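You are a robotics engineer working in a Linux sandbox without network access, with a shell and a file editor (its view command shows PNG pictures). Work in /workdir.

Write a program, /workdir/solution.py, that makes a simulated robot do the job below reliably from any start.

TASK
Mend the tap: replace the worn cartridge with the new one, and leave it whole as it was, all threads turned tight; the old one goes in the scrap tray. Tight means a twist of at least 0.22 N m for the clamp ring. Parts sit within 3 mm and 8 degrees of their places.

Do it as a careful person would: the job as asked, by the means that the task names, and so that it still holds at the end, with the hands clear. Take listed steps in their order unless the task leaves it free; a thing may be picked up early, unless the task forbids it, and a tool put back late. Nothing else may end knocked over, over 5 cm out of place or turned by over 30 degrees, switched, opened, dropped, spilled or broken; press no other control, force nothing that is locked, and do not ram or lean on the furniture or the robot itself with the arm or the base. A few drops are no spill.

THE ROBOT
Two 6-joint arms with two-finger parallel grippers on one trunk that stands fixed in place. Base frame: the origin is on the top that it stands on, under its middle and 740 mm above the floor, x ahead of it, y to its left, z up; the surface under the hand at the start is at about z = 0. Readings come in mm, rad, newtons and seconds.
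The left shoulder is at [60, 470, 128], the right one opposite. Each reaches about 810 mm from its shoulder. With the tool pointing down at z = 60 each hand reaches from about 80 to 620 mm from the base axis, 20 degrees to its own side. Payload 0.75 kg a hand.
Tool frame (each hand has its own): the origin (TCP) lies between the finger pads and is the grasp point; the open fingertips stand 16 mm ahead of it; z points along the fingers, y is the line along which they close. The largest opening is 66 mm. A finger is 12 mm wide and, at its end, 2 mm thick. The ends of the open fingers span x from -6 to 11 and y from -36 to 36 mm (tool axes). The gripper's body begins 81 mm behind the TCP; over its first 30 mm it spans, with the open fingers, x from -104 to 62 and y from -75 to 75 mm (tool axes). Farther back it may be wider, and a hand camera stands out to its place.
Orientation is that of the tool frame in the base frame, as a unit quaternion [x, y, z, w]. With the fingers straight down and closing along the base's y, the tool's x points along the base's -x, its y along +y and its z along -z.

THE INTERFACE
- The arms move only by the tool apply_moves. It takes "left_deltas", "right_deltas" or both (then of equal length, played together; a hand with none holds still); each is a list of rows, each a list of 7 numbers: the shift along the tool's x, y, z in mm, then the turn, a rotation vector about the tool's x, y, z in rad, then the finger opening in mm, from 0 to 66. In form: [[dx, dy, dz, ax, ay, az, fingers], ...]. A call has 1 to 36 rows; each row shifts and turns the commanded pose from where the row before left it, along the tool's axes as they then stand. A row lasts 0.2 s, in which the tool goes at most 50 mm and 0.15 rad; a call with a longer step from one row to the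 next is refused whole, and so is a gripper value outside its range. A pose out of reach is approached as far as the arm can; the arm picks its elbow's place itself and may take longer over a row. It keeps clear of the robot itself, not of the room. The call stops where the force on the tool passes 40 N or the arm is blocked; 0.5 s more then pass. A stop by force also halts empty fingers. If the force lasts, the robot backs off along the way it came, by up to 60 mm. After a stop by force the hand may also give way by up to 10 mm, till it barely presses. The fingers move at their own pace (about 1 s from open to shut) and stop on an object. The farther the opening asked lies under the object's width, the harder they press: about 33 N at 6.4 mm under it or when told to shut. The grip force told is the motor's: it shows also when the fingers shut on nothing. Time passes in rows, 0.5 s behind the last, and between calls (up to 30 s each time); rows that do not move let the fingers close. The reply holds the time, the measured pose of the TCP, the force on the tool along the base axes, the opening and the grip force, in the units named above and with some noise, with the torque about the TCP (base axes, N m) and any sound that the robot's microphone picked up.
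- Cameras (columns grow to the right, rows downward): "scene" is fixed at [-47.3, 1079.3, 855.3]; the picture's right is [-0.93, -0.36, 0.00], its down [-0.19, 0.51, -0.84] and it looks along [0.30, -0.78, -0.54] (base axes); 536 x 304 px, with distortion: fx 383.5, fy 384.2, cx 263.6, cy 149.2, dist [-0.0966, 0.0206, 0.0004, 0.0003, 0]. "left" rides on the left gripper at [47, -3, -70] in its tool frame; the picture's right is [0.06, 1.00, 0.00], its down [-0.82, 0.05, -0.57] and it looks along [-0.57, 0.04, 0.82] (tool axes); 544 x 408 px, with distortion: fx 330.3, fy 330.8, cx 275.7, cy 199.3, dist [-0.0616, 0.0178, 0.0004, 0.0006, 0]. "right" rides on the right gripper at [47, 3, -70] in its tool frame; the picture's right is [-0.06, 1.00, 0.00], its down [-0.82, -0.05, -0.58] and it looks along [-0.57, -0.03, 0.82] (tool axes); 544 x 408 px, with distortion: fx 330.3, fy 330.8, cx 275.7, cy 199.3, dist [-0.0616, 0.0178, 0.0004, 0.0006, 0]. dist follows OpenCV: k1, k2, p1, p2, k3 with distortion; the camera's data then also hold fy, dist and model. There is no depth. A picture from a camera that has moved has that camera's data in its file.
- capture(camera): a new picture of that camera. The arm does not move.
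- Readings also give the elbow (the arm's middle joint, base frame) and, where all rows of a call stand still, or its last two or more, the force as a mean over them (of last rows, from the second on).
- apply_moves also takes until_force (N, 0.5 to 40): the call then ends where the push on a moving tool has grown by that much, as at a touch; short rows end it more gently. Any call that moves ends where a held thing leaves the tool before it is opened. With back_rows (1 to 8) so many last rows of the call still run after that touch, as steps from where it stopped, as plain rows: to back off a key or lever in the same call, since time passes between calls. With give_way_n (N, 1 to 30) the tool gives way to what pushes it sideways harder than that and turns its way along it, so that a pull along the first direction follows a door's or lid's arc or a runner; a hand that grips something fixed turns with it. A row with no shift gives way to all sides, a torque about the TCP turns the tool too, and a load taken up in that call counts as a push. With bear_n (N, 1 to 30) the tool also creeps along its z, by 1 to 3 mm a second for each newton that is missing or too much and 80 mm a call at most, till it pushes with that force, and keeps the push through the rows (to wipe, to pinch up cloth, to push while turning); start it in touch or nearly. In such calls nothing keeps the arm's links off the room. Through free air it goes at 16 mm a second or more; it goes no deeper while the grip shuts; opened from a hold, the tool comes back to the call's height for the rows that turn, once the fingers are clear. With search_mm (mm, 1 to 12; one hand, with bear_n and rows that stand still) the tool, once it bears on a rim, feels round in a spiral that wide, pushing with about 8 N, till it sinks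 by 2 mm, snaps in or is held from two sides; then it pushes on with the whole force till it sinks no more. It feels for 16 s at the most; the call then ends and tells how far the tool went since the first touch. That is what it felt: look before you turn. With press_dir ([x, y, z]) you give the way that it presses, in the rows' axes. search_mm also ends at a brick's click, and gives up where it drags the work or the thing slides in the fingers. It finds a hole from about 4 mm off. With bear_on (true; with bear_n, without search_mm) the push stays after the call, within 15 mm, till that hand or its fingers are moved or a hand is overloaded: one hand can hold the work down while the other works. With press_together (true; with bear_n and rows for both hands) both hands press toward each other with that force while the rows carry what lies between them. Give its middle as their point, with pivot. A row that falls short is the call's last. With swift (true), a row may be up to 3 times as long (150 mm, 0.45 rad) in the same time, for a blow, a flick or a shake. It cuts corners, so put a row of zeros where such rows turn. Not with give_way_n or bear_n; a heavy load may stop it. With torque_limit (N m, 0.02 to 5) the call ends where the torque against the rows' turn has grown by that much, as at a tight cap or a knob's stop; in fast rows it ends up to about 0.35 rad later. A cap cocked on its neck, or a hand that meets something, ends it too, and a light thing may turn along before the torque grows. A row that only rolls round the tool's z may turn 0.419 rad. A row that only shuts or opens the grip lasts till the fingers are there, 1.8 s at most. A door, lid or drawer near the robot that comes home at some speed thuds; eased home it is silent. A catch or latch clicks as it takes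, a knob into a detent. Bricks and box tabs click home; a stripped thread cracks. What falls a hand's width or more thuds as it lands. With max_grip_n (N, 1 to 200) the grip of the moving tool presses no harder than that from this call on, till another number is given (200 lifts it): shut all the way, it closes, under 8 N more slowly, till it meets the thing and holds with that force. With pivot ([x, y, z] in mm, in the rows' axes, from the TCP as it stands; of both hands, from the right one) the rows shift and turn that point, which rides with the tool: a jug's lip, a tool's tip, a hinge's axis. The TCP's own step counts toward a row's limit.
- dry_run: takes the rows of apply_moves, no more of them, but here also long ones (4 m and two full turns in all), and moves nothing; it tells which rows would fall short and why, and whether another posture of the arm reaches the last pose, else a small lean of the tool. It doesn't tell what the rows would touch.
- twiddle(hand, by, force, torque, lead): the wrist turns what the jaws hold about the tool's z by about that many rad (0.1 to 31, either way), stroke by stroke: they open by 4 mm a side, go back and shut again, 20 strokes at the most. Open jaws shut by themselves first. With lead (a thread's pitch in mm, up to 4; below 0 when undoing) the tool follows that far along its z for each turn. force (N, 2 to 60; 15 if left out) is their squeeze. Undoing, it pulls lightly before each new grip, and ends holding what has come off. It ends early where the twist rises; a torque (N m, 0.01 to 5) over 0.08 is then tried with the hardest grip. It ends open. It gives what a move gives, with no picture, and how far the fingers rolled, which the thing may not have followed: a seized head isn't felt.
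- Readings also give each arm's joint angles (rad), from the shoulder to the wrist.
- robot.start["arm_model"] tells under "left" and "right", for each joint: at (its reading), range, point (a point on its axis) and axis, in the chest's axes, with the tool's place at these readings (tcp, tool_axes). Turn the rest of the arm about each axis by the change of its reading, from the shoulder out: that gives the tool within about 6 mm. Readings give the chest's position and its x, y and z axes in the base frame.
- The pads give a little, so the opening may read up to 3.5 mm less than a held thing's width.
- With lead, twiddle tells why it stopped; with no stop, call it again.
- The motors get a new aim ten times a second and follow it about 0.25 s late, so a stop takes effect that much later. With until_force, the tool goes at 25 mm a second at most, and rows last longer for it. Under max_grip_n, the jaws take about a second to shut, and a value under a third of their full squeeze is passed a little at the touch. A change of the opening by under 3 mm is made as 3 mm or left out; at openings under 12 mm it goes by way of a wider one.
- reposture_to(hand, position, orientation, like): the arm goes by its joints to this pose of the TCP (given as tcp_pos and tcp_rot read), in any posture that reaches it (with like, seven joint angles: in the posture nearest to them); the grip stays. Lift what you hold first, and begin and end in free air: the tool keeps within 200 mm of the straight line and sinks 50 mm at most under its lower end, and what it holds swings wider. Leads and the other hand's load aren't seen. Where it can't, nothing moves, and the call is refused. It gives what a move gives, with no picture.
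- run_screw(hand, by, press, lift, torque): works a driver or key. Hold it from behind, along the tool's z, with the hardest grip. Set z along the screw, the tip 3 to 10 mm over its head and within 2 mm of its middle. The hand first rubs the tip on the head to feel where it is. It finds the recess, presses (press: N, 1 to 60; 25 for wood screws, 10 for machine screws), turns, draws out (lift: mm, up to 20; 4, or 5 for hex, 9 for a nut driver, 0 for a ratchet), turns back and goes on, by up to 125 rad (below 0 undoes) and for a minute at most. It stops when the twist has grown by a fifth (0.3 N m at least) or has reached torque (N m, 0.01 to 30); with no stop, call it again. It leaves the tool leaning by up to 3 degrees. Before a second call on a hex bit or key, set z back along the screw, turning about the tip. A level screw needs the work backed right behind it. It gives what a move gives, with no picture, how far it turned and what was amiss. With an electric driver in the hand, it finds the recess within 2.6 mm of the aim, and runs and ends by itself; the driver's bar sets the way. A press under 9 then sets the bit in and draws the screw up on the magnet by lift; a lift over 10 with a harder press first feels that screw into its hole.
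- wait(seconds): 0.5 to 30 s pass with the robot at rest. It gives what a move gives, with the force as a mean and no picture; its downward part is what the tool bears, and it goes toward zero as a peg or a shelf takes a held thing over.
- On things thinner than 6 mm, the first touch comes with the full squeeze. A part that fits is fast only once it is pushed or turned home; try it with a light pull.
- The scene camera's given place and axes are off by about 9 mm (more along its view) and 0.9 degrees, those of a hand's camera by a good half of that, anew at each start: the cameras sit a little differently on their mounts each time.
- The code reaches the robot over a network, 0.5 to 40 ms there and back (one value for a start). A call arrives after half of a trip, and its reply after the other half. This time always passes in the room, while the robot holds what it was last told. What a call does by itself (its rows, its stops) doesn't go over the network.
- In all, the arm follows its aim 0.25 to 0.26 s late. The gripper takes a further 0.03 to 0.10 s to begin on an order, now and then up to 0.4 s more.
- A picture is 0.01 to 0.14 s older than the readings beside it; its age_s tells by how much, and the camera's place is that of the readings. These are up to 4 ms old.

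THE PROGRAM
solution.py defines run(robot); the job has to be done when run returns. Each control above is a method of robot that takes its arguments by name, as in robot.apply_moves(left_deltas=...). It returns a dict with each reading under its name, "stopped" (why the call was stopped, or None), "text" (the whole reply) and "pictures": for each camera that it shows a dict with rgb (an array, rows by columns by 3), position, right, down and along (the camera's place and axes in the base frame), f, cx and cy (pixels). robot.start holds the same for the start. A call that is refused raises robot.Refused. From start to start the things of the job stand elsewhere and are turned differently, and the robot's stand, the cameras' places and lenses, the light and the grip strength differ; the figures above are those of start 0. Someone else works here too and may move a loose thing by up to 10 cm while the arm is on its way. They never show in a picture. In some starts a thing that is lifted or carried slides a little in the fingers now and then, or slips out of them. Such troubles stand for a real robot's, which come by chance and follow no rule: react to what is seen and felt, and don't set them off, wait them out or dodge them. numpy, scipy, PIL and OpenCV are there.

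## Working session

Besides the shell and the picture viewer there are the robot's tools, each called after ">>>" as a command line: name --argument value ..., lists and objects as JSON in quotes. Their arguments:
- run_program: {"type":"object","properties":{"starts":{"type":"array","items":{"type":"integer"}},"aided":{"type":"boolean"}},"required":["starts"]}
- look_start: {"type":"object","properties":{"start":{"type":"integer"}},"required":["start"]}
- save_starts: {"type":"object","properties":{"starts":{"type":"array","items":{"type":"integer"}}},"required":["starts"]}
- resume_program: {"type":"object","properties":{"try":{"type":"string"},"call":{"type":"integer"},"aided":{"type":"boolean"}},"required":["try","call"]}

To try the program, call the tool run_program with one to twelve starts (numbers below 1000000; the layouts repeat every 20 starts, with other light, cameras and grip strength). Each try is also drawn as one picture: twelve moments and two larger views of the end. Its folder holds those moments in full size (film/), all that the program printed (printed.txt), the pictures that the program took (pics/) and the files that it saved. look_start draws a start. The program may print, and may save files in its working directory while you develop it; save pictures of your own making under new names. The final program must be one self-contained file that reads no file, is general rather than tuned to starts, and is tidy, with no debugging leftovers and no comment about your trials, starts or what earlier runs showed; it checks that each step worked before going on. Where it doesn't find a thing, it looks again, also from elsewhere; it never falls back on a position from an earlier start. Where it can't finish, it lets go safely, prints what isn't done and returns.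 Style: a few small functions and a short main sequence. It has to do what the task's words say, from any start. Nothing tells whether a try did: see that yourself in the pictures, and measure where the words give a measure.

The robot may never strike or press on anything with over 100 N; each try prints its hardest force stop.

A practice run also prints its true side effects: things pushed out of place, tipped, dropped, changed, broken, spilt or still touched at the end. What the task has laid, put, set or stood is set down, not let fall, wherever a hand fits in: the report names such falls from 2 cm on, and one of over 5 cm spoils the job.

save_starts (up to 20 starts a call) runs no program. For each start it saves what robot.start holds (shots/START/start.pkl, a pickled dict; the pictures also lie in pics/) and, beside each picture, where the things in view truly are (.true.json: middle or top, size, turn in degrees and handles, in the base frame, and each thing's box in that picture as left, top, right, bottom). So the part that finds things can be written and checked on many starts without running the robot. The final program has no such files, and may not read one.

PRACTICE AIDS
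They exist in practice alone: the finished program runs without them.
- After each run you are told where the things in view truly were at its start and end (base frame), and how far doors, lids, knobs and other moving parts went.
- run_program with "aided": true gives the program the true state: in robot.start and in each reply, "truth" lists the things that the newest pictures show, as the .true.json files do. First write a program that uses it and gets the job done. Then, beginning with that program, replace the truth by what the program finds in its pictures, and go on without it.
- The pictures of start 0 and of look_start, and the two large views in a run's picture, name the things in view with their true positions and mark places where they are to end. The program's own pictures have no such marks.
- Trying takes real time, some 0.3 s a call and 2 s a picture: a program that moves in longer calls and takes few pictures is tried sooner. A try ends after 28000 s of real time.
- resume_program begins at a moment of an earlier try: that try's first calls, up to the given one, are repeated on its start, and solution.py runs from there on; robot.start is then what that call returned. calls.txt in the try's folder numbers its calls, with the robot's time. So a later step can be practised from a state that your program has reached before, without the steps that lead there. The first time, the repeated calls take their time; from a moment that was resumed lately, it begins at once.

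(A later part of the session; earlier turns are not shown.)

```bash
cd /workdir && cat src/d_parts.py src/e_arm.py
```

```text
# ------------------------------------------------------------------- parts

def circle(radius, middle, count=36):
    angles = np.linspace(0, 2 * np.pi, count + 1)
    return np.c_[np.cos(angles), np.sin(angles), 0 * angles] * radius / np.cos(np.pi / count) + middle


def path(corners, step=2.5):
    corners = np.array(corners, float)
    sides = [np.linspace(a, b, int(np.linalg.norm(b - a) / step) + 1, endpoint=False)
             for a, b in zip(corners, corners[1:])]
    return np.vstack(sides + [corners[-1:]])


def prism(back, front, half, low, high):
    """The top and the upright edges of a block."""
    top = np.array([(back, -half, high), (front, -half, high), (front, half, high), (back, half, high)])
    return [path(top[[0, 1, 2, 3, 0]])] + [path([corner, (*corner[:2], low)]) for corner in top if low < high]


class Shape:
    """A part's looks: a turned profile (radius, height), further edges, and coloured spots."""

    def __init__(self, profile, rims, lines, spots):
        self.profile = np.array(profile, float)
        lines = [circle(r, (0, 0, z), int(12 + 1.5 * r)) for r, z in rims] + lines
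        self.points = np.vstack([(line[1:] + line[:-1]) / 2 for line in lines])
        self.tangents = unit(np.vstack([np.diff(line, axis=0) for line in lines]))
        self.spots = {name: np.array(points, float) for name, points in spots.items()}
        self.radius, self.height = self.profile.max(0)

    def in_sight(self, view, pose, points):
        eye = carry(inverse(pose), view.pose[:3, 3])
        rays = points + np.geomspace(.4, 70, 24)[:, None, None] * unit(eye - points)
        limit = np.interp(rays[..., 2], self.profile[:, 1], self.profile[:, 0], 0, 0)
        covered = (np.hypot(rays[..., 0], rays[..., 1]) < limit - .1).any(0)
        return ~covered & ~view.behind_fingers(carry(pose, points))

    def outline(self, view, pose):
        """The edge points that show at a pose, and their tangents."""
        eye = carry(inverse(pose), view.pose[:3, 3])
        off = np.arccos(min(1, self.radius / (np.hypot(*eye[:2]) + 1e-6)))
        flanks = [self.radius * turn(UP * (np.arctan2(eye[1], eye[0]) + side))[:, 0] + UP * z
                  for side in (-off, off) for z in np.arange(2, self.profile[1, 1], 3)]
        points = np.vstack([self.points, flanks])
        tangents = np.vstack([self.tangents, [UP] * len(flanks)])
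        shown = self.in_sight(view, pose, points) & (abs((unit(eye - points) * tangents).sum(1)) < .97)
        return points[shown], tangents[shown]


def likeness(view, shape, pose, poses, edges, colours):
    """How well each of the poses, which all lie near one pose, explains the picture."""
    def pixels_of(points):
        return view.project(points @ poses[:, :3, :3].transpose(0, 2, 1) + poses[:, None, :3, 3]) @ (1, 1j)

    def values(image, pixels):
        x, y = np.rint(pixels.real).astype(int), np.rint(pixels.imag).astype(int)
        inside = (x >= 0) & (y >= 0) & (x < image.shape[1]) & (y < image.shape[0])
        return image[y * inside, x * inside] * inside

    thin = 1 + len(poses) // 9000
    points, tangents = [array[::thin] for array in shape.outline(view, pose)]
    pixels = pixels_of(points)
    along = (pixels_of(points + .1 * tangents) - pixels) ** 2
    fit = (values(edges, pixels) * along.conj() / (abs(along) + 1e-12)).real.sum(1) / (len(points) + 15 / thin)
    tint = [values(colours[name], pixels_of(spots)).mean(1) for name, spots in shape.spots.items()]
    return fit - .6 * np.maximum(.6 - np.array(tint), 0).mean(0)


def fit_shape(view, shape, guess, spread, axes=np.eye(3)):
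    """The best pose within spread of a guess (shifts and turns along the given axes), and its score."""
    FITS.append((CALLS[0], shape.tag, guess, spread, axes, view.pose, view.hand, view.width))  #DEV
    random, spread = np.random.default_rng(0), np.array(spread) + 1e-6
    pivot = carry(guess, UP * shape.profile[1, 1])

    def poses_of(shares):
        changes = shares * spread
        turns = Rotation.from_rotvec(changes[:, 3:] @ axes.T).as_matrix()
        poses = np.tile(guess, (len(changes), 1, 1))
        poses[:, :3, :3] = turns @ guess[:3, :3]
        poses[:, :3, 3] = pivot + changes[:, :3] @ axes.T + turns @ (guess[:3, 3] - pivot)
        return poses

    normals = view.normals(carry(guess, shape.points), shape.tangents @ guess[:3, :3].T)[1]
    slope = slopes(lambda x: (view.project(carry(poses_of(x[None])[0], shape.points)) * normals).sum(1),
                   np.zeros(6), np.ones(6))[1]
    metric = slope.T @ slope / len(slope)  # how far the outline moves, in square pixels
    count = int(np.clip(12 * np.sqrt(np.linalg.det(metric / 4 + np.eye(6))), 1000, 30000))
    best, batches = np.zeros((1, 6)), random.uniform(-1, 1, (1, count, 6))
    for blur, keep, reach in ((2.5, 16, 2), (1.8, 12, 1.2), (1.3, 8, .7), (1, 5, .45), (.8, 3, .3),
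                              (.8, 1, .2), (.8, 1, .2)):
        edges, colours = view.edges(blur), {name: view.colour(name) for name in shape.spots}
        scores = np.concatenate([likeness(view, shape, pose, poses_of(batch), edges, colours)
                                 for pose, batch in zip(poses_of(best), batches)])
        ranked = rest = np.vstack(batches)[np.argsort(-scores)]
        best = np.zeros((0, 6))
        while len(rest) and len(best) < keep:
            best, apart = np.vstack([best, rest[0]]), rest - rest[0]
            rest = rest[(apart @ metric * apart).sum(1) > (2 * reach) ** 2]
        scatter = np.linalg.inv(metric / reach ** 2 + 8 * np.eye(6))
        batches = np.clip(best[:, None] + random.multivariate_normal(np.zeros(6), scatter, (len(best), 200)), -1, 1)
    return poses_of(ranked[:20].mean(0)[None])[0], scores.max()


class Part:
    """A part of the tap. Heights are those of its foot, but for grip and top, which count from it."""

    def __init__(self, name, shape, seat, entry, grip, width, press=None, turns=range(-180, 180, 15)):
        self.name, self.shape = name, shape
        self.seat, self.entry = seat, entry  # where it sits, and where it meets the tap on its way down
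        self.grip, self.width, self.turns = grip, width, np.radians(turns)  # how it may be gripped
        self.press = press  # the opening with which the fingertips press it home
        self.pose = upright(UP * seat)
        shape.tag = name.split()[0]  #DEV

    def on_tap(self):
        return np.hypot(*self.pose[:2, 3]) < 15 and self.pose[2, 3] > 80


def cup(radius, height, hole, colour):
    profile = [(radius, 0), (radius, height - .8), (radius - .4, height)]
    return Shape(profile, profile + [(hole, height)], [], {colour: circle(17, UP * height, 12)})


def cartridge(name, colour):
    profile = [(15, 0), (15, 35.2), (8.6, 35.3), (8.6, 43.3), (4.6, 43.4), (4.6, 64.9), (3.4, 66.5)]
    lines = (prism(-4.6, 4.6, 4.6, 43.3, 64.9) + prism(-4.6, 4.6, 4.6, 43.3, 43.3)
             + prism(-3.4, 3.4, 3.4, 66.5, 66.5) + prism(-18, -14.7, 3.5, 0, 29)[:2] + [path([(-18, 3.5, 0), (-18, 3.5, 29)])])
    spots = {colour: np.vstack([circle(12, UP * z, 8) for z in (8, 35)])}
    return Part(name, Shape(profile, profile[1:4:2], lines, spots), seat=92, entry=110, grip=64, width=8,
                turns=(0, 90, -90, 180))


def lever():
    profile = [(22, 0), (22, 23.7), (20, 26.1)]
    lines = [circle(2.5, (-8, y, 26.1), 10) for y in (-6, 6)]
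    lines.append(path([(-22, -11.8, 22.7), (-81.7, -7.8, 35.2), (-81.7, 7.8, 35.2), (-22, 11.8, 22.7)], 3))
    spots = {"chrome": circle(16, UP * 26, 8), "red": [(-8, 6, 26)]}
    return Part("lever", Shape(profile, profile[1:], lines, spots), seat=140.5, entry=159, grip=24.5, width=42,
                press=20, turns=(0, 20, -20, 40, -40))


# -------------------------------------------------------------------- arms

class Arm:
    """One arm, moved by where its hand truly is rather than by where it is read."""

    JOINTS = (0, 1, 3, 4, 5, 6)
    BACK_OFF = np.array([.016, -.065, -.03, -.034, .03, .034])
    # Unknown errors: the tap's x, y and yaw, the table's height, six joint offsets.
    SPREAD = np.array([500, 500, 3, 2, .002, .02, .02, .05, .05, .05])

    def __init__(self, robot, side):
        self.robot, self.side = robot, side
        self.model = robot.start["arm_model"][side]
        self.chest = np.array(robot.start["chest position"])
        self.errors = np.zeros(len(self.SPREAD))
        self.sightings = []
        self.opening, self.load, self.held = 66., None, None
        self.read(robot.start)
        self.given_mount = self.mount = inverse(self.reading) @ camera_pose(robot.start["pictures"][side])

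    def read(self, reply):
        def value(name):
            return np.array(reply[f"{self.side}_{name}"], float)
        self.reading = frame(value("tcp_pos"), Rotation.from_quat(value("tcp_rot")).as_matrix())
        self.angles, self.force = value("joint angles"), value("contact_force")
        self.torque, self.width = value("ft_torque"), float(value("width"))
        self.reply = reply

    def call(self, name, **arguments):
        self.read(getattr(self.robot, name)(**arguments))

    def chain(self, angles):
        pose = np.eye(4)
        for j, angle in zip(self.JOINTS, angles):
            axes = turn(np.array(self.model["axis"][j]) * (angle - self.model["at"][j]))
            point = self.chest + self.model["point"][j]
            pose = pose @ frame(point - axes @ point, axes)
        return pose

    def correction(self, angles, errors):
        """Takes a pose as it is read to the true pose in the tap's frame."""
        angles = angles[list(self.JOINTS)]
        tap = upright((errors[0], errors[1], errors[3]), errors[2])
        return inverse(tap) @ self.chain(angles + errors[4:]) @ inverse(self.chain(angles))

    @property
    def pose(self):
        return self.correction(self.angles, self.errors) @ self.reading

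    @property
    def place(self):
        return self.pose[:3, 3]

    def from_base(self, point):
        return carry(inverse(upright((*self.errors[:2], 0), self.errors[2])), point)

    @property
    def shoulder(self):
        return self.from_base(self.chest + self.model["point"][1])

    def bearing(self, place):
        return np.arctan2(*(place - self.shoulder)[1::-1])

    def unwound(self, pose):
        """The hand's yaw at a pose, counted the way round that the wrist can turn."""
        bearing = self.bearing(pose[:3, 3])
        return bearing + wrap(np.arctan2(-pose[0, 1], pose[1, 1]) - bearing)

    def reaches(self, place, extra=0.):
        return np.hypot(*(place - self.shoulder)[:2]) < REACH + extra

    def in_reach(self, pose):
        """The pose, drawn toward the shoulder as far as the arm's length asks."""
        wrist = carry(pose, (0, 0, -200)) - self.shoulder
        out = wrist * (1, 1, 0)
        return frame(-unit(out) * max(0, np.linalg.norm(out) - np.sqrt(598 ** 2 - wrist[2] ** 2))) @ pose

    def look(self):
        picture = self.robot.capture(camera=self.side)["pictures"][self.side]
        return View(picture, self.pose @ self.mount, self.pose, self.width)

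    def learn(self, view, doubt):
        """Refits the arm's errors to all sightings of the plate, this one included."""
        camera, angles = self.reading @ self.mount, self.angles
        play = slopes(lambda e: gap(view.pose, self.correction(angles, e) @ camera), self.errors,
                      np.r_[.2, .2, 0, .2, np.full(6, .002)])[1]
        weight = np.linalg.inv(np.linalg.cholesky(doubt + play @ play.T))
        self.sightings.append((angles, camera, view.pose, weight))
        self.errors = solve(lambda e: np.concatenate([w @ gap(seen, self.correction(a, e) @ c) / 2
                                                      for a, c, seen, w in self.sightings]),
                            self.errors, self.SPREAD)
        if VERB: print('   learn', self.errors[[0, 1, 3]], np.degrees(self.errors[[2, 4, 5, 6, 7, 8, 9]]), 'left', show(gap(self.pose, view.pose @ inverse(self.mount))))  #DEV

    def rows(self, poses, step=30., spin=.14):
        """Rows that take the hand from where it is through the poses."""
        rows, here = [], self.pose
        for pose in poses:
            change = gap(here, pose)
            count = int(np.ceil(max(np.linalg.norm(change[:3]) / step, np.linalg.norm(change[3:]) / spin, 1)))
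            for _ in range(count):
                there = nudged(here, change / count)
                row = inverse(here) @ there
                rows.append([*row[:3, 3], *turn_of(row), self.opening])
                here = there
        return rows

    def play(self, rows, **options):
        """Runs the rows; tells whether they ran to their end."""
        for k in range(0, len(rows), 36):
            self.call("apply_moves", **{f"{self.side}_deltas": np.array(rows[k:k + 36], float).tolist()}, **options)
            if self.reply["stopped"]:
                return False
        return True

    def still(self, count):
        return [[0, 0, 0, 0, 0, 0, self.opening]] * count

    def shift(self, offset, step=30., **options):
        return self.play(self.rows([frame(offset) @ self.pose], step), **options)

    def go(self, goal, within=8., step=30., tries=3):
        """Moves to a pose, and corrects until the hand is that near to it."""
        for _ in range(tries):
            if np.linalg.norm(gap(self.pose, goal) * np.repeat([1, 60], 3)) < within:
                return True
            if not self.play(self.rows([goal], step)):
                return False
        return False

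    def settle(self, goal, within=.6, level=2.5, tries=6):
        """Comes down onto a pose with every joint moving the same way as always, so that
        friction and play leave the hand at the same spot each time."""
        for k in range(tries):
            angles = self.angles[list(self.JOINTS)]
            swing = self.chain(angles + self.BACK_OFF) @ inverse(self.chain(angles))
            aim = nudged(self.pose, gap(self.pose, goal) * (1 if k < 2 else .6))
            above = aim @ inverse(self.reading) @ swing @ self.reading
            self.play(self.rows([above, above, aim], 12) + self.still(1))
            miss = gap(self.pose, goal)
            if np.hypot(*miss[:2]) < within and abs(miss[2]) < level and np.linalg.norm(miss[3:]) < .02 * within:
                break
        if VERB: print('   settle', k + 1, show(miss))  #DEV

    def wobble_down(self, depth, radius, count=36, twist=0.):
        """Sinks while the wrist sways the fingers in a small circle."""
        start, wrist, poses = self.pose, frame((0, 0, -200)), []
        for k in range(1, count + 1):
            share = min(.4 + .8 * k / count, 1, (count - k) / 4)
            sway = share * radius / 200 * np.array([np.cos(k * .9), np.sin(k * .9), 0])
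            poses.append(raised(start, -depth * k / count) @ wrist @ frame(axes=turn(sway)) @ inverse(wrist)
                         @ upright((0, 0, 0), share * twist * np.sin(k * .55)))
        return self.play(self.rows(poses))

    def fingers(self, opening, **options):
        self.opening = float(np.clip(opening, 0, 66))
        self.play(self.still(2), **options)


def aim_camera(arm, eye, target):
    """The tool pose from which the hand's camera looks from eye at target."""
    along = unit(np.subtract(target, eye))
    right = unit(np.cross(UP, along))
    return frame(eye, np.c_[right, np.cross(along, right), along]) @ inverse(arm.mount)


def sight_plate(arm, search=0):
    """Looks at the plate and corrects the arm by it; gives the view, or None."""
    view = arm.look()
    if search:
        score, plate = spot_plate(view, search, [0.])
        view.pose = inverse(plate) @ view.pose
    doubt = fit_plate(view, (20, .06) if search else (4, .012))
    if doubt is None:
        return None
    arm.learn(view, doubt)
    return view
```

```bash
cd /workdir && cat src/f_bench.py src/g_work.py; ls src dev; cat tmp/ed.py
```

```text
# ------------------------------------------------------------------- table

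class Bench:
    """The arms, the parts, and what is known of the table around the tap."""

    CELLS = grid(500, 500, 5.)

    def __init__(self, robot):
        self.left, self.right = self.arms = Arm(robot, "left"), Arm(robot, "right")
        self.lever = lever()
        self.shroud = Part("shroud", cup(25.15, 46, 11.2, "chrome"), seat=92, entry=132, grip=35, width=48, press=34)
        self.ring = Part("ring", cup(22.05, 34, 10.4, "brass"), seat=98, entry=127, grip=26, width=43)
        self.worn, self.new = cartridge("worn cartridge", "wood"), cartridge("new cartridge", "blue")
        self.parts = [self.lever, self.shroud, self.ring, self.worn, self.new]
        self.bare = np.zeros(self.CELLS.shape[:2], bool)
        self.tray = None

    def note(self, view):
        """Notes where the picture shows the bare table."""
        seen = np.nan_to_num(sample(view.colour("table"), view.project(self.CELLS))) > .5
        self.bare |= cv2.medianBlur(seen.astype(np.uint8), 3) > 0

    def distance(self, place):
        return np.linalg.norm((self.CELLS - place)[..., :2], axis=-1)

    def heights(self, without=None):
        """How high things stand at each cell; unknown things count as steep hills."""
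        heights = np.minimum(cv2.distanceTransform((~self.bare).astype(np.uint8), cv2.DIST_L2, 3), 33) * 8
        mast = self.left.from_base((0, 0, 0))
        columns = [((0, 0, 110), 27), (mast + UP * 70, 55), (mast + UP * 270, 25)]
        columns += [((x, 0, 92), 14) for x in range(-110, 0, 10)]
        for part in self.parts:
            if part is not without:
                top = part.pose[2, 3] + part.shape.height
                columns += [((*part.pose[:2, 3], top), part.shape.radius)]
        if without is not self.lever:
            columns += [(carry(self.lever.pose, (x, 0, 37)), 12) for x in range(-75, -20, 10)]
        for place, radius in columns:
            heights = np.maximum(heights, place[2] * (self.distance(place) < radius))
        return heights.astype(np.float32)

    def headroom(self, arm, poses, without=None):
        """How far each pose would have to rise for the hand and its load to clear everything."""
        half = arm.width / 2
        body = [grid(10, half + 5, 5., 16.), grid(20, half + 25, 10., -30.), grid(80, 75, 15., -81.) - (20, 0, 0),
                grid(10, 20, 10., -60.) + (55, 0, 0)]
        points = np.vstack([piece.reshape(-1, 3) for piece in body])
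        if arm.load:
            foot = grid(*[arm.load.shape.radius] * 2, 8.).reshape(-1, 3)
            points = np.vstack([points, carry(arm.held, np.vstack([foot, arm.load.shape.points]))])
        heights = cv2.dilate(self.heights(without or arm.load), np.ones((3, 3)))
        places = np.array([carry(pose, points) for pose in poses])
        cells = np.clip(np.rint((places - self.CELLS[0, 0]) / 5).astype(int), 0, len(heights) - 1)
        return (heights[cells[..., 0], cells[..., 1]] - places[..., 2]).max(1)

    def free_spot(self, part, arms, near):
        """A place on the bare table for a part, with room around it and in the arms' reach."""
        room = 5 * cv2.distanceTransform((self.heights(part) == 0).astype(np.uint8), cv2.DIST_L2, 5)
        if part is self.lever:
            room = np.minimum(room, np.roll(room, 12, 0))
        reach = np.array([self.distance(arm.shoulder) for arm in arms])
        score = np.minimum(room, 70) - .05 * self.distance(near) - .3 * np.maximum(reach.max(0) - 490, 0)
        score[(reach.max(0) > REACH - 10) | (reach.min(0) < 240) | (room < part.shape.radius + 10)] = -np.inf
        if not np.isfinite(score.max()):
            raise Failed(f"there is no room for the {part.name}")
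        return self.CELLS.reshape(-1, 3)[score.argmax()]


def travel(bench, arm, goal):
    """Takes the hand to a pose, over whatever stands in the way."""
    start = arm.pose
    change = gap(start, goal)[:3]
    spin = arm.unwound(goal) - arm.unwound(start)
    rest = gap(nudged(start, np.r_[0, 0, 0, 0, 0, spin]), goal)
    shares = np.linspace(0, 1, 2 + int(max(np.linalg.norm(change) / 25, abs(spin) / .13)))
    way = [nudged(nudged(start, np.r_[0, 0, 0, 0, 0, spin * share]), rest * share) for share in shares]
    line = np.array([pose[2, 3] for pose in way])
    needed = line + np.maximum(bench.headroom(arm, way) + 14, 0)
    needed = np.minimum(np.maximum.accumulate(needed), np.maximum.accumulate(needed[::-1])[::-1])
    lifts = np.maximum(np.minimum(needed, 260) - line, 0)
    if lifts[0] > 4:
        arm.go(arm.in_reach(raised(start, lifts[0])), 6)
    if not arm.play(arm.rows([arm.in_reach(raised(pose, lift)) for pose, lift in zip(way, lifts)][1:]
                             + [arm.in_reach(goal)])):
        raise Failed(f"the {arm.side} arm was stopped on its way: {arm.reply['stopped']}")


def make_way(bench, arm):
    """Takes a hand up and off to its own side."""
    side = 1 if arm.side == "left" else -1
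    rest = hand_down(arm.from_base((190, 260 * side, 270)))
    if np.linalg.norm(arm.place - rest[:3, 3]) > 40:
        travel(bench, arm, rest)


def find_tap(arm):
    """Finds where the camera sits on the hand, and roughly where the tap stands."""
    side, mount = 1 if arm.side == "left" else -1, None
    for x, y, yaw in ((190, 200, -.8), (160, 180, -.3), (260, 200, -1.4), (150, 260, .2)):
        arm.go(hand_down((x, side * y, 300), side * yaw))
        view = arm.look()
        score, plate = spot_plate(view, 450, np.radians(np.arange(-90, 90, 10)))
        view.pose = arm.given_mount
        mount = fit_mount(view, arm.width) if mount is None else mount
        print('find_tap', arm.side, score, plate[:3, 3], mount is not None and show(gap(arm.given_mount, mount)))  #DEV
        if score > .3 and mount is not None:
            arm.mount, arm.errors[:3] = mount, (*plate[:2, 3], turn_of(plate)[2])
            return
    raise Failed(f"the {arm.side} hand's camera does not find the tap")


def calibrate(arm, poses):
    """Measures the arm's errors by looking at the plate from the poses; gives the views."""
    views = []
    for pose in poses:
        arm.go(arm.in_reach(pose))
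        views.append(sight_plate(arm, 0 if arm.sightings else 40))
    if len(arm.sightings) < 3:
        raise Failed(f"the {arm.side} hand's camera cannot make out the tap's plate")
    return [view for view in views if view]


def patches(view, colour, height):
    """The patches of a colour, as if they lay at a height: middle, length and width of each."""
    mask = cv2.morphologyEx(view.colour(colour).astype(np.uint8), cv2.MORPH_OPEN, np.ones((3, 3)))
    for outline in cv2.findContours(mask, cv2.RETR_EXTERNAL, cv2.CHAIN_APPROX_NONE)[0]:
        middle, size, _ = cv2.minAreaRect(view.at_height(outline, height)[:, :2].astype(np.float32))
        yield np.array([*middle, 0]), max(size), min(size)


def spot_tray(view):
    """The middle of the scrap tray if the picture shows all of it, else None."""
    for middle, length, width in patches(view, "red", 22):
        if abs(length - 123) < 18 and abs(width - 93) < 18:
            return middle


def survey(bench):
    """Calibrates both arms and finds the new cartridge, the tray and the free table."""
    left, right = bench.arms
    find_tap(right)
    find_tap(left)
    views = calibrate(left, [hand_down(place, np.radians(yaw)) for *place, yaw in (
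        (-70, 20, 260, 0), (-50, 65, 215, 0), (-50, -50, 215, 0), (-40, 0, 220, 0), (50, 70, 215, -180),
        (45, 75, 215, -90), (0, 130, 170, -90), (-70, 125, 170, 0))])
    left.go(hand_down(left.from_base((130, 230, 270))))
    views.append(left.look())
    views += calibrate(right, [hand_down(place, np.radians(yaw)) for *place, yaw in (
        (0, -140, 270, 90), (50, -120, 200, 180), (-20, -130, 140, 90), (-70, -130, 200, 90), (-80, -130, 200, 0))])
    best = .12
    for arm, x, y, yaw in ((right, 170, -330, 60), (right, 170, -330, 130), (right, 100, -240, 0),
                           (left, 230, 340, -100)):
        arm.go(hand_down(arm.from_base((x, y, 270)), np.radians(yaw)))
        views.append(arm.look())
    for view in views:
        bench.note(view)
        if spot_tray(view) is not None:
            bench.tray = spot_tray(view)
        for middle, length, width in patches(view, "blue", 25):
            if 22 < width < 45 and length < 80:
                pose, score = fit_shape(view, bench.new.shape, frame(middle), (15, 15, 0, 0, 0, .8))
                print('blue', middle, length, width, score)  #DEV
                if score > best:
                    best, bench.new.pose = score, pose
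    if bench.new.on_tap() or bench.tray is None:
        raise Failed("the new cartridge or the scrap tray is nowhere to be seen")


# ------------------------------------------------------------------ seeing

def locate(arm, part, reach, rise=3., spin=.15, tilt=0.):
    """Looks for the part near where it was; tells whether it is there."""
    spin *= len(part.turns) < 9
    pose, score = fit_shape(arm.look(), part.shape, part.pose, (reach, reach, rise, tilt, tilt, spin))
    report(arm, part, 'locate', pose, score)  #DEV
    if score > .15:
        part.pose = pose
    return score > .15


def held_pose(arm):
    """Looks how the load sits between the fingers; gives its pose in the tap's frame."""
    part, score = arm.load, 0
    if abs(arm.width - part.width) < 4:
        spread = (6, 1, 8, .01, .25, .12 * (len(part.turns) < 9))
        part.pose, score = fit_shape(arm.look(), part.shape, arm.pose @ arm.held, spread, arm.pose[:3, :3])
        report(arm, part, 'held', part.pose, score)  #DEV
    if score < .1:
        raise Failed(f"the {part.name} is not properly in the fingers")
    arm.held = inverse(arm.pose) @ part.pose
    return part.pose


def look_down(bench, arm, place, height):
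    """Brings the camera over a place."""
    yaw = arm.bearing(place) + (1.2 if arm.side == "left" else -1.2)
    eye = np.array([*place[:2], height])
    travel(bench, arm, aim_camera(arm, eye, eye + (.4 * np.cos(yaw), .4 * np.sin(yaw), -1)))


def find(bench, arm, part):
    """Finds a loose part, looking from further places until it shows."""
    last, arm.opening = part.pose[:3, 3] * (1, 1, 0), 66.
    for offset in ((-30, 0), (-110, 0), (0, 90), (0, -90), (60, 0)):
        look_down(bench, arm, last + (*offset, 0), 270)
        if locate(arm, part, 8, spin=np.pi) or locate(arm, part, 120, 0, np.pi):
            return
    raise Failed(f"the {part.name} is nowhere to be seen")


def find_key(bench, arm, part):
    """Turns the cartridge's pose to the side on which its key shows from straight above."""
    look_down(bench, arm, part.pose[:3, 3], 200)
    view = arm.look()
    pose, score = fit_shape(view, part.shape, part.pose, (8, 8, 3, 0, 0, .8))
    report(arm, part, 'key', pose, score)  #DEV
    options = [pose @ upright((0, 0, 0), k * np.pi / 2) for k in range(4)]
    key = grid(.5, 2, .5, 29.).reshape(-1, 3) - (16.7, 0, 0)
    shares = [sample(view.colour("blue"), view.project(carry(option, key))).mean() for option in options]
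    print('   key', np.array(shares))  #DEV
    if not (score > .15 and np.diff(np.sort(shares))[-1] > .3):
        raise Failed("the cartridge's key does not show")
    part.pose = options[int(np.argmax(shares))]


def find_tray(bench, arm):
    arm.opening = 66.
    for offset in ((-40, 0), (-110, 0), (-20, 80), (-20, -80), (50, 0)):
        look_down(bench, arm, bench.tray + (*offset, 0), 330)
        middle = spot_tray(arm.look())
        if middle is not None:
            bench.tray = middle
            return
    raise Failed("the scrap tray is nowhere to be seen")


# ---------------------------------------------------------------- handling

def choose_grip(bench, arm, part):
    """The hand's pose on a loose part that leaves the most room and suits the wrist, also at the tap."""
    grips = [upright((0, 0, 0), angle) @ hand_down((2.5, 0, part.grip)) for angle in part.turns]
    costs = np.maximum(bench.headroom(arm, [part.pose @ grip for grip in grips], part), 0) + abs(part.turns)
    for k, grip in enumerate(grips):
        poses = [part.pose @ grip] + [grip] * (arm is bench.left)
        costs[k] += 500 * any(abs(arm.unwound(pose) - arm.bearing(pose[:3, 3])) > 2.85 for pose in poses)
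    return grips[costs.argmin()]


def close_on(arm, part):
    arm.fingers(0)
    arm.load, arm.held = part, inverse(arm.pose) @ part.pose
    arm.held[1, 3] = 0
    held_pose(arm)


def pick_up(bench, arm, part):
    """Grips a loose part, looking again at each stage of the way down."""
    if part is bench.new:
        find_key(bench, arm, part)
    arm.fingers(min(66, part.width + 26))
    grip = choose_grip(bench, arm, part)
    travel(bench, arm, raised(part.pose @ grip, 45))
    for _ in range(4):
        if not locate(arm, part, 8):
            raise Failed(f"the {part.name} is no longer where it was")
        miss = gap(arm.pose, part.pose @ grip)
        if np.hypot(*miss[:2]) < 1.6 and abs(miss[2]) < 2.5:
            return close_on(arm, part)
        arm.settle(part.pose @ grip, 1, 2)
    raise Failed(f"the hand does not get to the {part.name}")


def lower(arm, depth, push, step=5.):
    """Sinks by up to depth until the hand bears with that push; tells whether it does."""
    floor, free = arm.place[2] - depth, arm.force[2]
    for _ in range(int((depth + 3 * push) / step)):
        arm.shift(-UP * step, step / 2)
        st(arm, '   lower')  #DEV
        if arm.force[2] - free > push or arm.place[2] < floor or arm.reply["stopped"]:
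            break
    return arm.place[2] >= floor


def let_go(arm):
    """Opens the fingers and draws them up clear of what they held."""
    arm.fingers(min(66, arm.width + 24))
    arm.load = None
    arm.shift(UP * 50, 12)


def set_down(bench, arm, place):
    """Stands the load on the table, or in the tray, at a place."""
    part = arm.load
    yaw = np.arctan2(*(arm.pose @ arm.held)[1::-1, 0])
    hands = [upright(place, yaw + angle) @ inverse(arm.held) for angle in np.radians([0, 30, -30, 60, -60, 90, -90])]
    costs = np.maximum(bench.headroom(arm, hands), 0) * (place[2] == 0) + np.arange(len(hands))
    costs += [500 * (abs(arm.unwound(hand) - arm.bearing(place)) > 2.8) for hand in hands]
    goal = hands[costs.argmin()] @ arm.held
    travel(bench, arm, raised(goal, 30) @ inverse(arm.held))
    held_pose(arm)
    arm.settle(raised(goal, 9) @ inverse(arm.held), 4, 4, 3)
    lower(arm, 20, 5)
    held_pose(arm)
    let_go(arm)
    part.pose = upright((*part.pose[:2, 3], place[2]), np.arctan2(*part.pose[1::-1, 0]))


def twist(arm):
    return -arm.torque @ arm.reading[:3, 2]


def ring_stroke(bench, arm, way, **options):
    """Grips the ring anew and turns it by one sweep of the wrist; way is 1 to undo, -1 to do up."""
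    ring, yaw = bench.ring, arm.bearing(np.zeros(3)) - way * SWEEP / 2
    arm.fingers(60)
    travel_round(arm, hand_down(arm.place * UP, yaw))
    arm.go(hand_down(UP * (ring.seat + 2 + ring.grip), yaw) @ frame((-1, 0, 0)), 2)
    arm.fingers(0)
    st(arm, '   stroke')  #DEV
    if abs(arm.width - ring.width) > 4:
        raise Failed("the fingers do not close on the ring")
    return arm.play([[0, 0, -.06 * way, 0, 0, -way * SWEEP / 30, 0]] * 30, **options)


def travel_round(arm, goal):
    spin = arm.unwound(goal) - arm.unwound(arm.pose)
    count = int(abs(spin) / .35) + 1
    arm.play([[0, 0, 0, 0, 0, -spin / count, arm.opening]] * count)


def unscrew(bench, arm):
    """Undoes the ring until a light pull lifts it."""
    for stroke in range(8):
        ring_stroke(bench, arm, 1)
        if stroke >= 3:
            arm.fingers(60)
            travel_round(arm, hand_down((0, 0, 0), -1.2))
            arm.go(hand_down(UP * (bench.ring.seat + 4 + bench.ring.grip), -1.2) @ frame((-2, 0, 0)), 1.5)
            arm.fingers(0)
            arm.play([[0, 0, 0, 0, 0, -.15, 0]] * 8)
            height = arm.place[2]
            for _ in range(6):
                arm.shift(UP * 6, 3)
                st(arm, '   pull')  #DEV
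                if arm.place[2] > height + 6:
                    bench.ring.pose = upright(UP * (arm.place[2] - bench.ring.grip))
                    return close_on(arm, bench.ring)
                if arm.force[2] < -16:
                    break
    raise Failed("the ring does not come undone")


def take_off(bench, arm, part):
    """Lifts a part off the tap."""
    arm.fingers(min(66, part.width + 26))
    grip = hand_down((2.5, 0, part.grip))
    travel(bench, arm, raised(grip, part.seat + 55))
    if not locate(arm, part, 3, 8, tilt=.05):
        raise Failed(f"the {part.name} does not show on the tap")
    arm.settle(upright(part.pose[:3, 3] * UP) @ grip, 1, 2)
    locate(arm, part, 3, 4, tilt=.03)
    if part is bench.ring:
        unscrew(bench, arm)
    else:
        close_on(arm, part)
    clear = 125 if part.seat == part.entry - 18 else 172
    for _ in range(3):
        rise = clear - held_pose(arm)[2, 3]
        if rise < 5:
            return
        arm.shift(UP * (rise + 6), 6)
        st(arm, '   lift')  #DEV
    raise Failed(f"the {part.name} does not come off")


def tighten(bench, arm):
    """Does the ring up until it stops, and then on to a measured twist."""
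    drag = []
    for _ in range(8):
        if ring_stroke(bench, arm, -1, torque_limit=.3):
            drag.append(twist(arm))
            continue
        for _ in range(10):
            arm.play([[0, 0, 0, 0, 0, .02, 0]] + arm.still(2))
            st(arm, '   tight %.2f' % twist(arm))  #DEV
            if twist(arm) > np.median(drag or [.1]) + TIGHT:
                return let_go(arm)
    raise Failed("the ring does not come tight")


def ease_on(arm, offset):
    """Feels the load down onto the tap with a light push; tells whether it got to its seat."""
    part = arm.load
    rest = part.seat + 4 * (part.top is None)
    held_pose(arm)
    arm.settle(frame(offset + UP * (part.entry + 7)) @ inverse(arm.held))
    free, stalls = arm.force[2], 0
    while stalls < 3:
        height = arm.place[2]
        left = (arm.pose @ arm.held)[2, 3] - rest
        if not arm.wobble_down(np.clip(min(left + 6, 12) - (arm.force[2] - free), 0, 12), 2 + stalls, twist=.04):
            break
        st(arm, '   wobble')  #DEV
        if held_pose(arm)[2, 3] < rest + 2.5:
            return True
        stalls += height - arm.place[2] < 2
    return part.top is not None and held_pose(arm)[2, 3] < rest + 7


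def put_on(bench, arm):
    """Fits the load on the tap, makes it fast and checks that it sits."""
    part = arm.load
    travel(bench, arm, frame(UP * (135 if part is bench.new else 176)) @ inverse(arm.held))
    for offset in np.array([(0, 0, 0), (-1.2, 1.2, 0), (1.2, 1.2, 0), (-1.2, -1.2, 0), (1.2, -1.2, 0)]):
        if ease_on(arm, offset):
            break
        arm.shift(UP * (part.entry + 25 - part.pose[2, 3]), 8)
    else:
        raise Failed(f"the {part.name} does not go on")
    arm.load = None
    part.pose = upright(UP * part.seat)
    if part is bench.ring:
        tighten(bench, arm)
    else:
        let_go(arm)
        arm.fingers(part.press)
        arm.settle(hand_down((2.8, 0, part.seat + part.top + 16 + 10)), 1, 4)
        lower(arm, 16, 24, 7)
        arm.shift(UP * 55, 12)
        arm.fingers(66)
    if not (locate(arm, part, 3, 8, .2, .1) and abs(part.pose[2, 3] - part.seat) < 2
            and np.linalg.norm(turn_of(part.pose)) < .11):
        raise Failed(f"the {part.name} does not sit right")


def bring(bench, part, target):
    """Brings a part from wherever it is to the "table", the "tray" or the "tap"."""
    for _ in range(7):
        arm = bench.left if bench.left.reaches(part.pose[:3, 3]) else bench.right
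        if target == "tray" and not part.on_tap() and not arm.reaches(bench.tray):
            arm = bench.right if bench.right.reaches(part.pose[:3, 3]) else arm
        print('BRING', part.name, target, arm.side)  #DEV
        try:
            make_way(bench, bench.right if arm is bench.left else bench.left)
            if part.on_tap():
                take_off(bench, arm, part)
            else:
                if target == "tray":
                    find_tray(bench, arm)
                find(bench, arm, part)
                if not arm.reaches(part.pose[:3, 3], 10):
                    continue
                pick_up(bench, arm, part)
            if target == "table":
                return set_down(bench, arm, bench.free_spot(part, [arm], (-30, 130, 0)))
            if target == "tap" and arm is bench.left:
                return put_on(bench, arm)
            if target == "tray" and arm.reaches(bench.tray):
                return set_down(bench, arm, bench.tray + UP * 4)
            set_down(bench, arm, bench.free_spot(part, bench.arms, (-60, -120, 0)))
        except Failed as trouble:
            print(f"Trying again: {trouble}")
            raise  #DEV
    raise Failed(f"the {part.name} could not be brought to the {target}")


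def run(robot):
    bench = Bench(robot)
    steps = [(bench.lever, "table"), (bench.shroud, "table"), (bench.ring, "table"), (bench.worn, "tray"),
             (bench.new, "tap"), (bench.ring, "tap"), (bench.shroud, "tap"), (bench.lever, "tap")]
    try:
        if not restore(bench, steps):  #DEV
            survey(bench)
        while steps:
            keep(bench, steps)  #DEV
            bring(bench, *steps[0])
            steps.pop(0)
    except Failed as trouble:
        print(f"Stopped, as {trouble}. Not done:", ", ".join(f"{part.name} to the {to}" for part, to in steps))
        return  #DEV
    for arm in bench.arms:
        make_way(bench, arm)
dev:
S.py
data.py
devutil.py
e1.py
e10.py
e11.py
e12.py
e13.py
e14.py
e2.py
e3.py
e4.py
e5.py
e6.py
e7.py
e8.py
e9.py
lib0.py
models.py
pick.py
plot.py
rec.py
v.py
vis0.py

src:
a_geom.py
b_view.py
c_calib.py
d_parts.py
e_arm.py
f_bench.py
g_work.py
import glob
def rep(a,b,count=1):
    hits=[f for f in glob.glob('/workdir/src/*.py')+['/workdir/dev/devutil.py','/workdir/dev/rec.py'] if a in open(f).read()]
    assert len(hits)==1,(hits,a)
    s=open(hits[0]).read(); assert count==0 or s.count(a)==count,(s.count(a),a)
    open(hits[0],'w').write(s.replace(a,b))
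def fn(name,text):
    """replace a top-level function or a method"""
    import re
    for f in glob.glob('/workdir/src/*.py'):
        s=open(f).read(); m=re.search(r'^( *)(def|class) %s[(:]'%name,s,re.M)
        if m:
            e=re.search(r'\n+(?= {0,%d}\S|\Z)'%len(m[1]),s[m.end():]); text=text.strip('\n')
            open(f,'w').write(s[:m.start()]+text+s[m.end()+(e.start() if text else e.end()):]); return
    raise KeyError(name)
```

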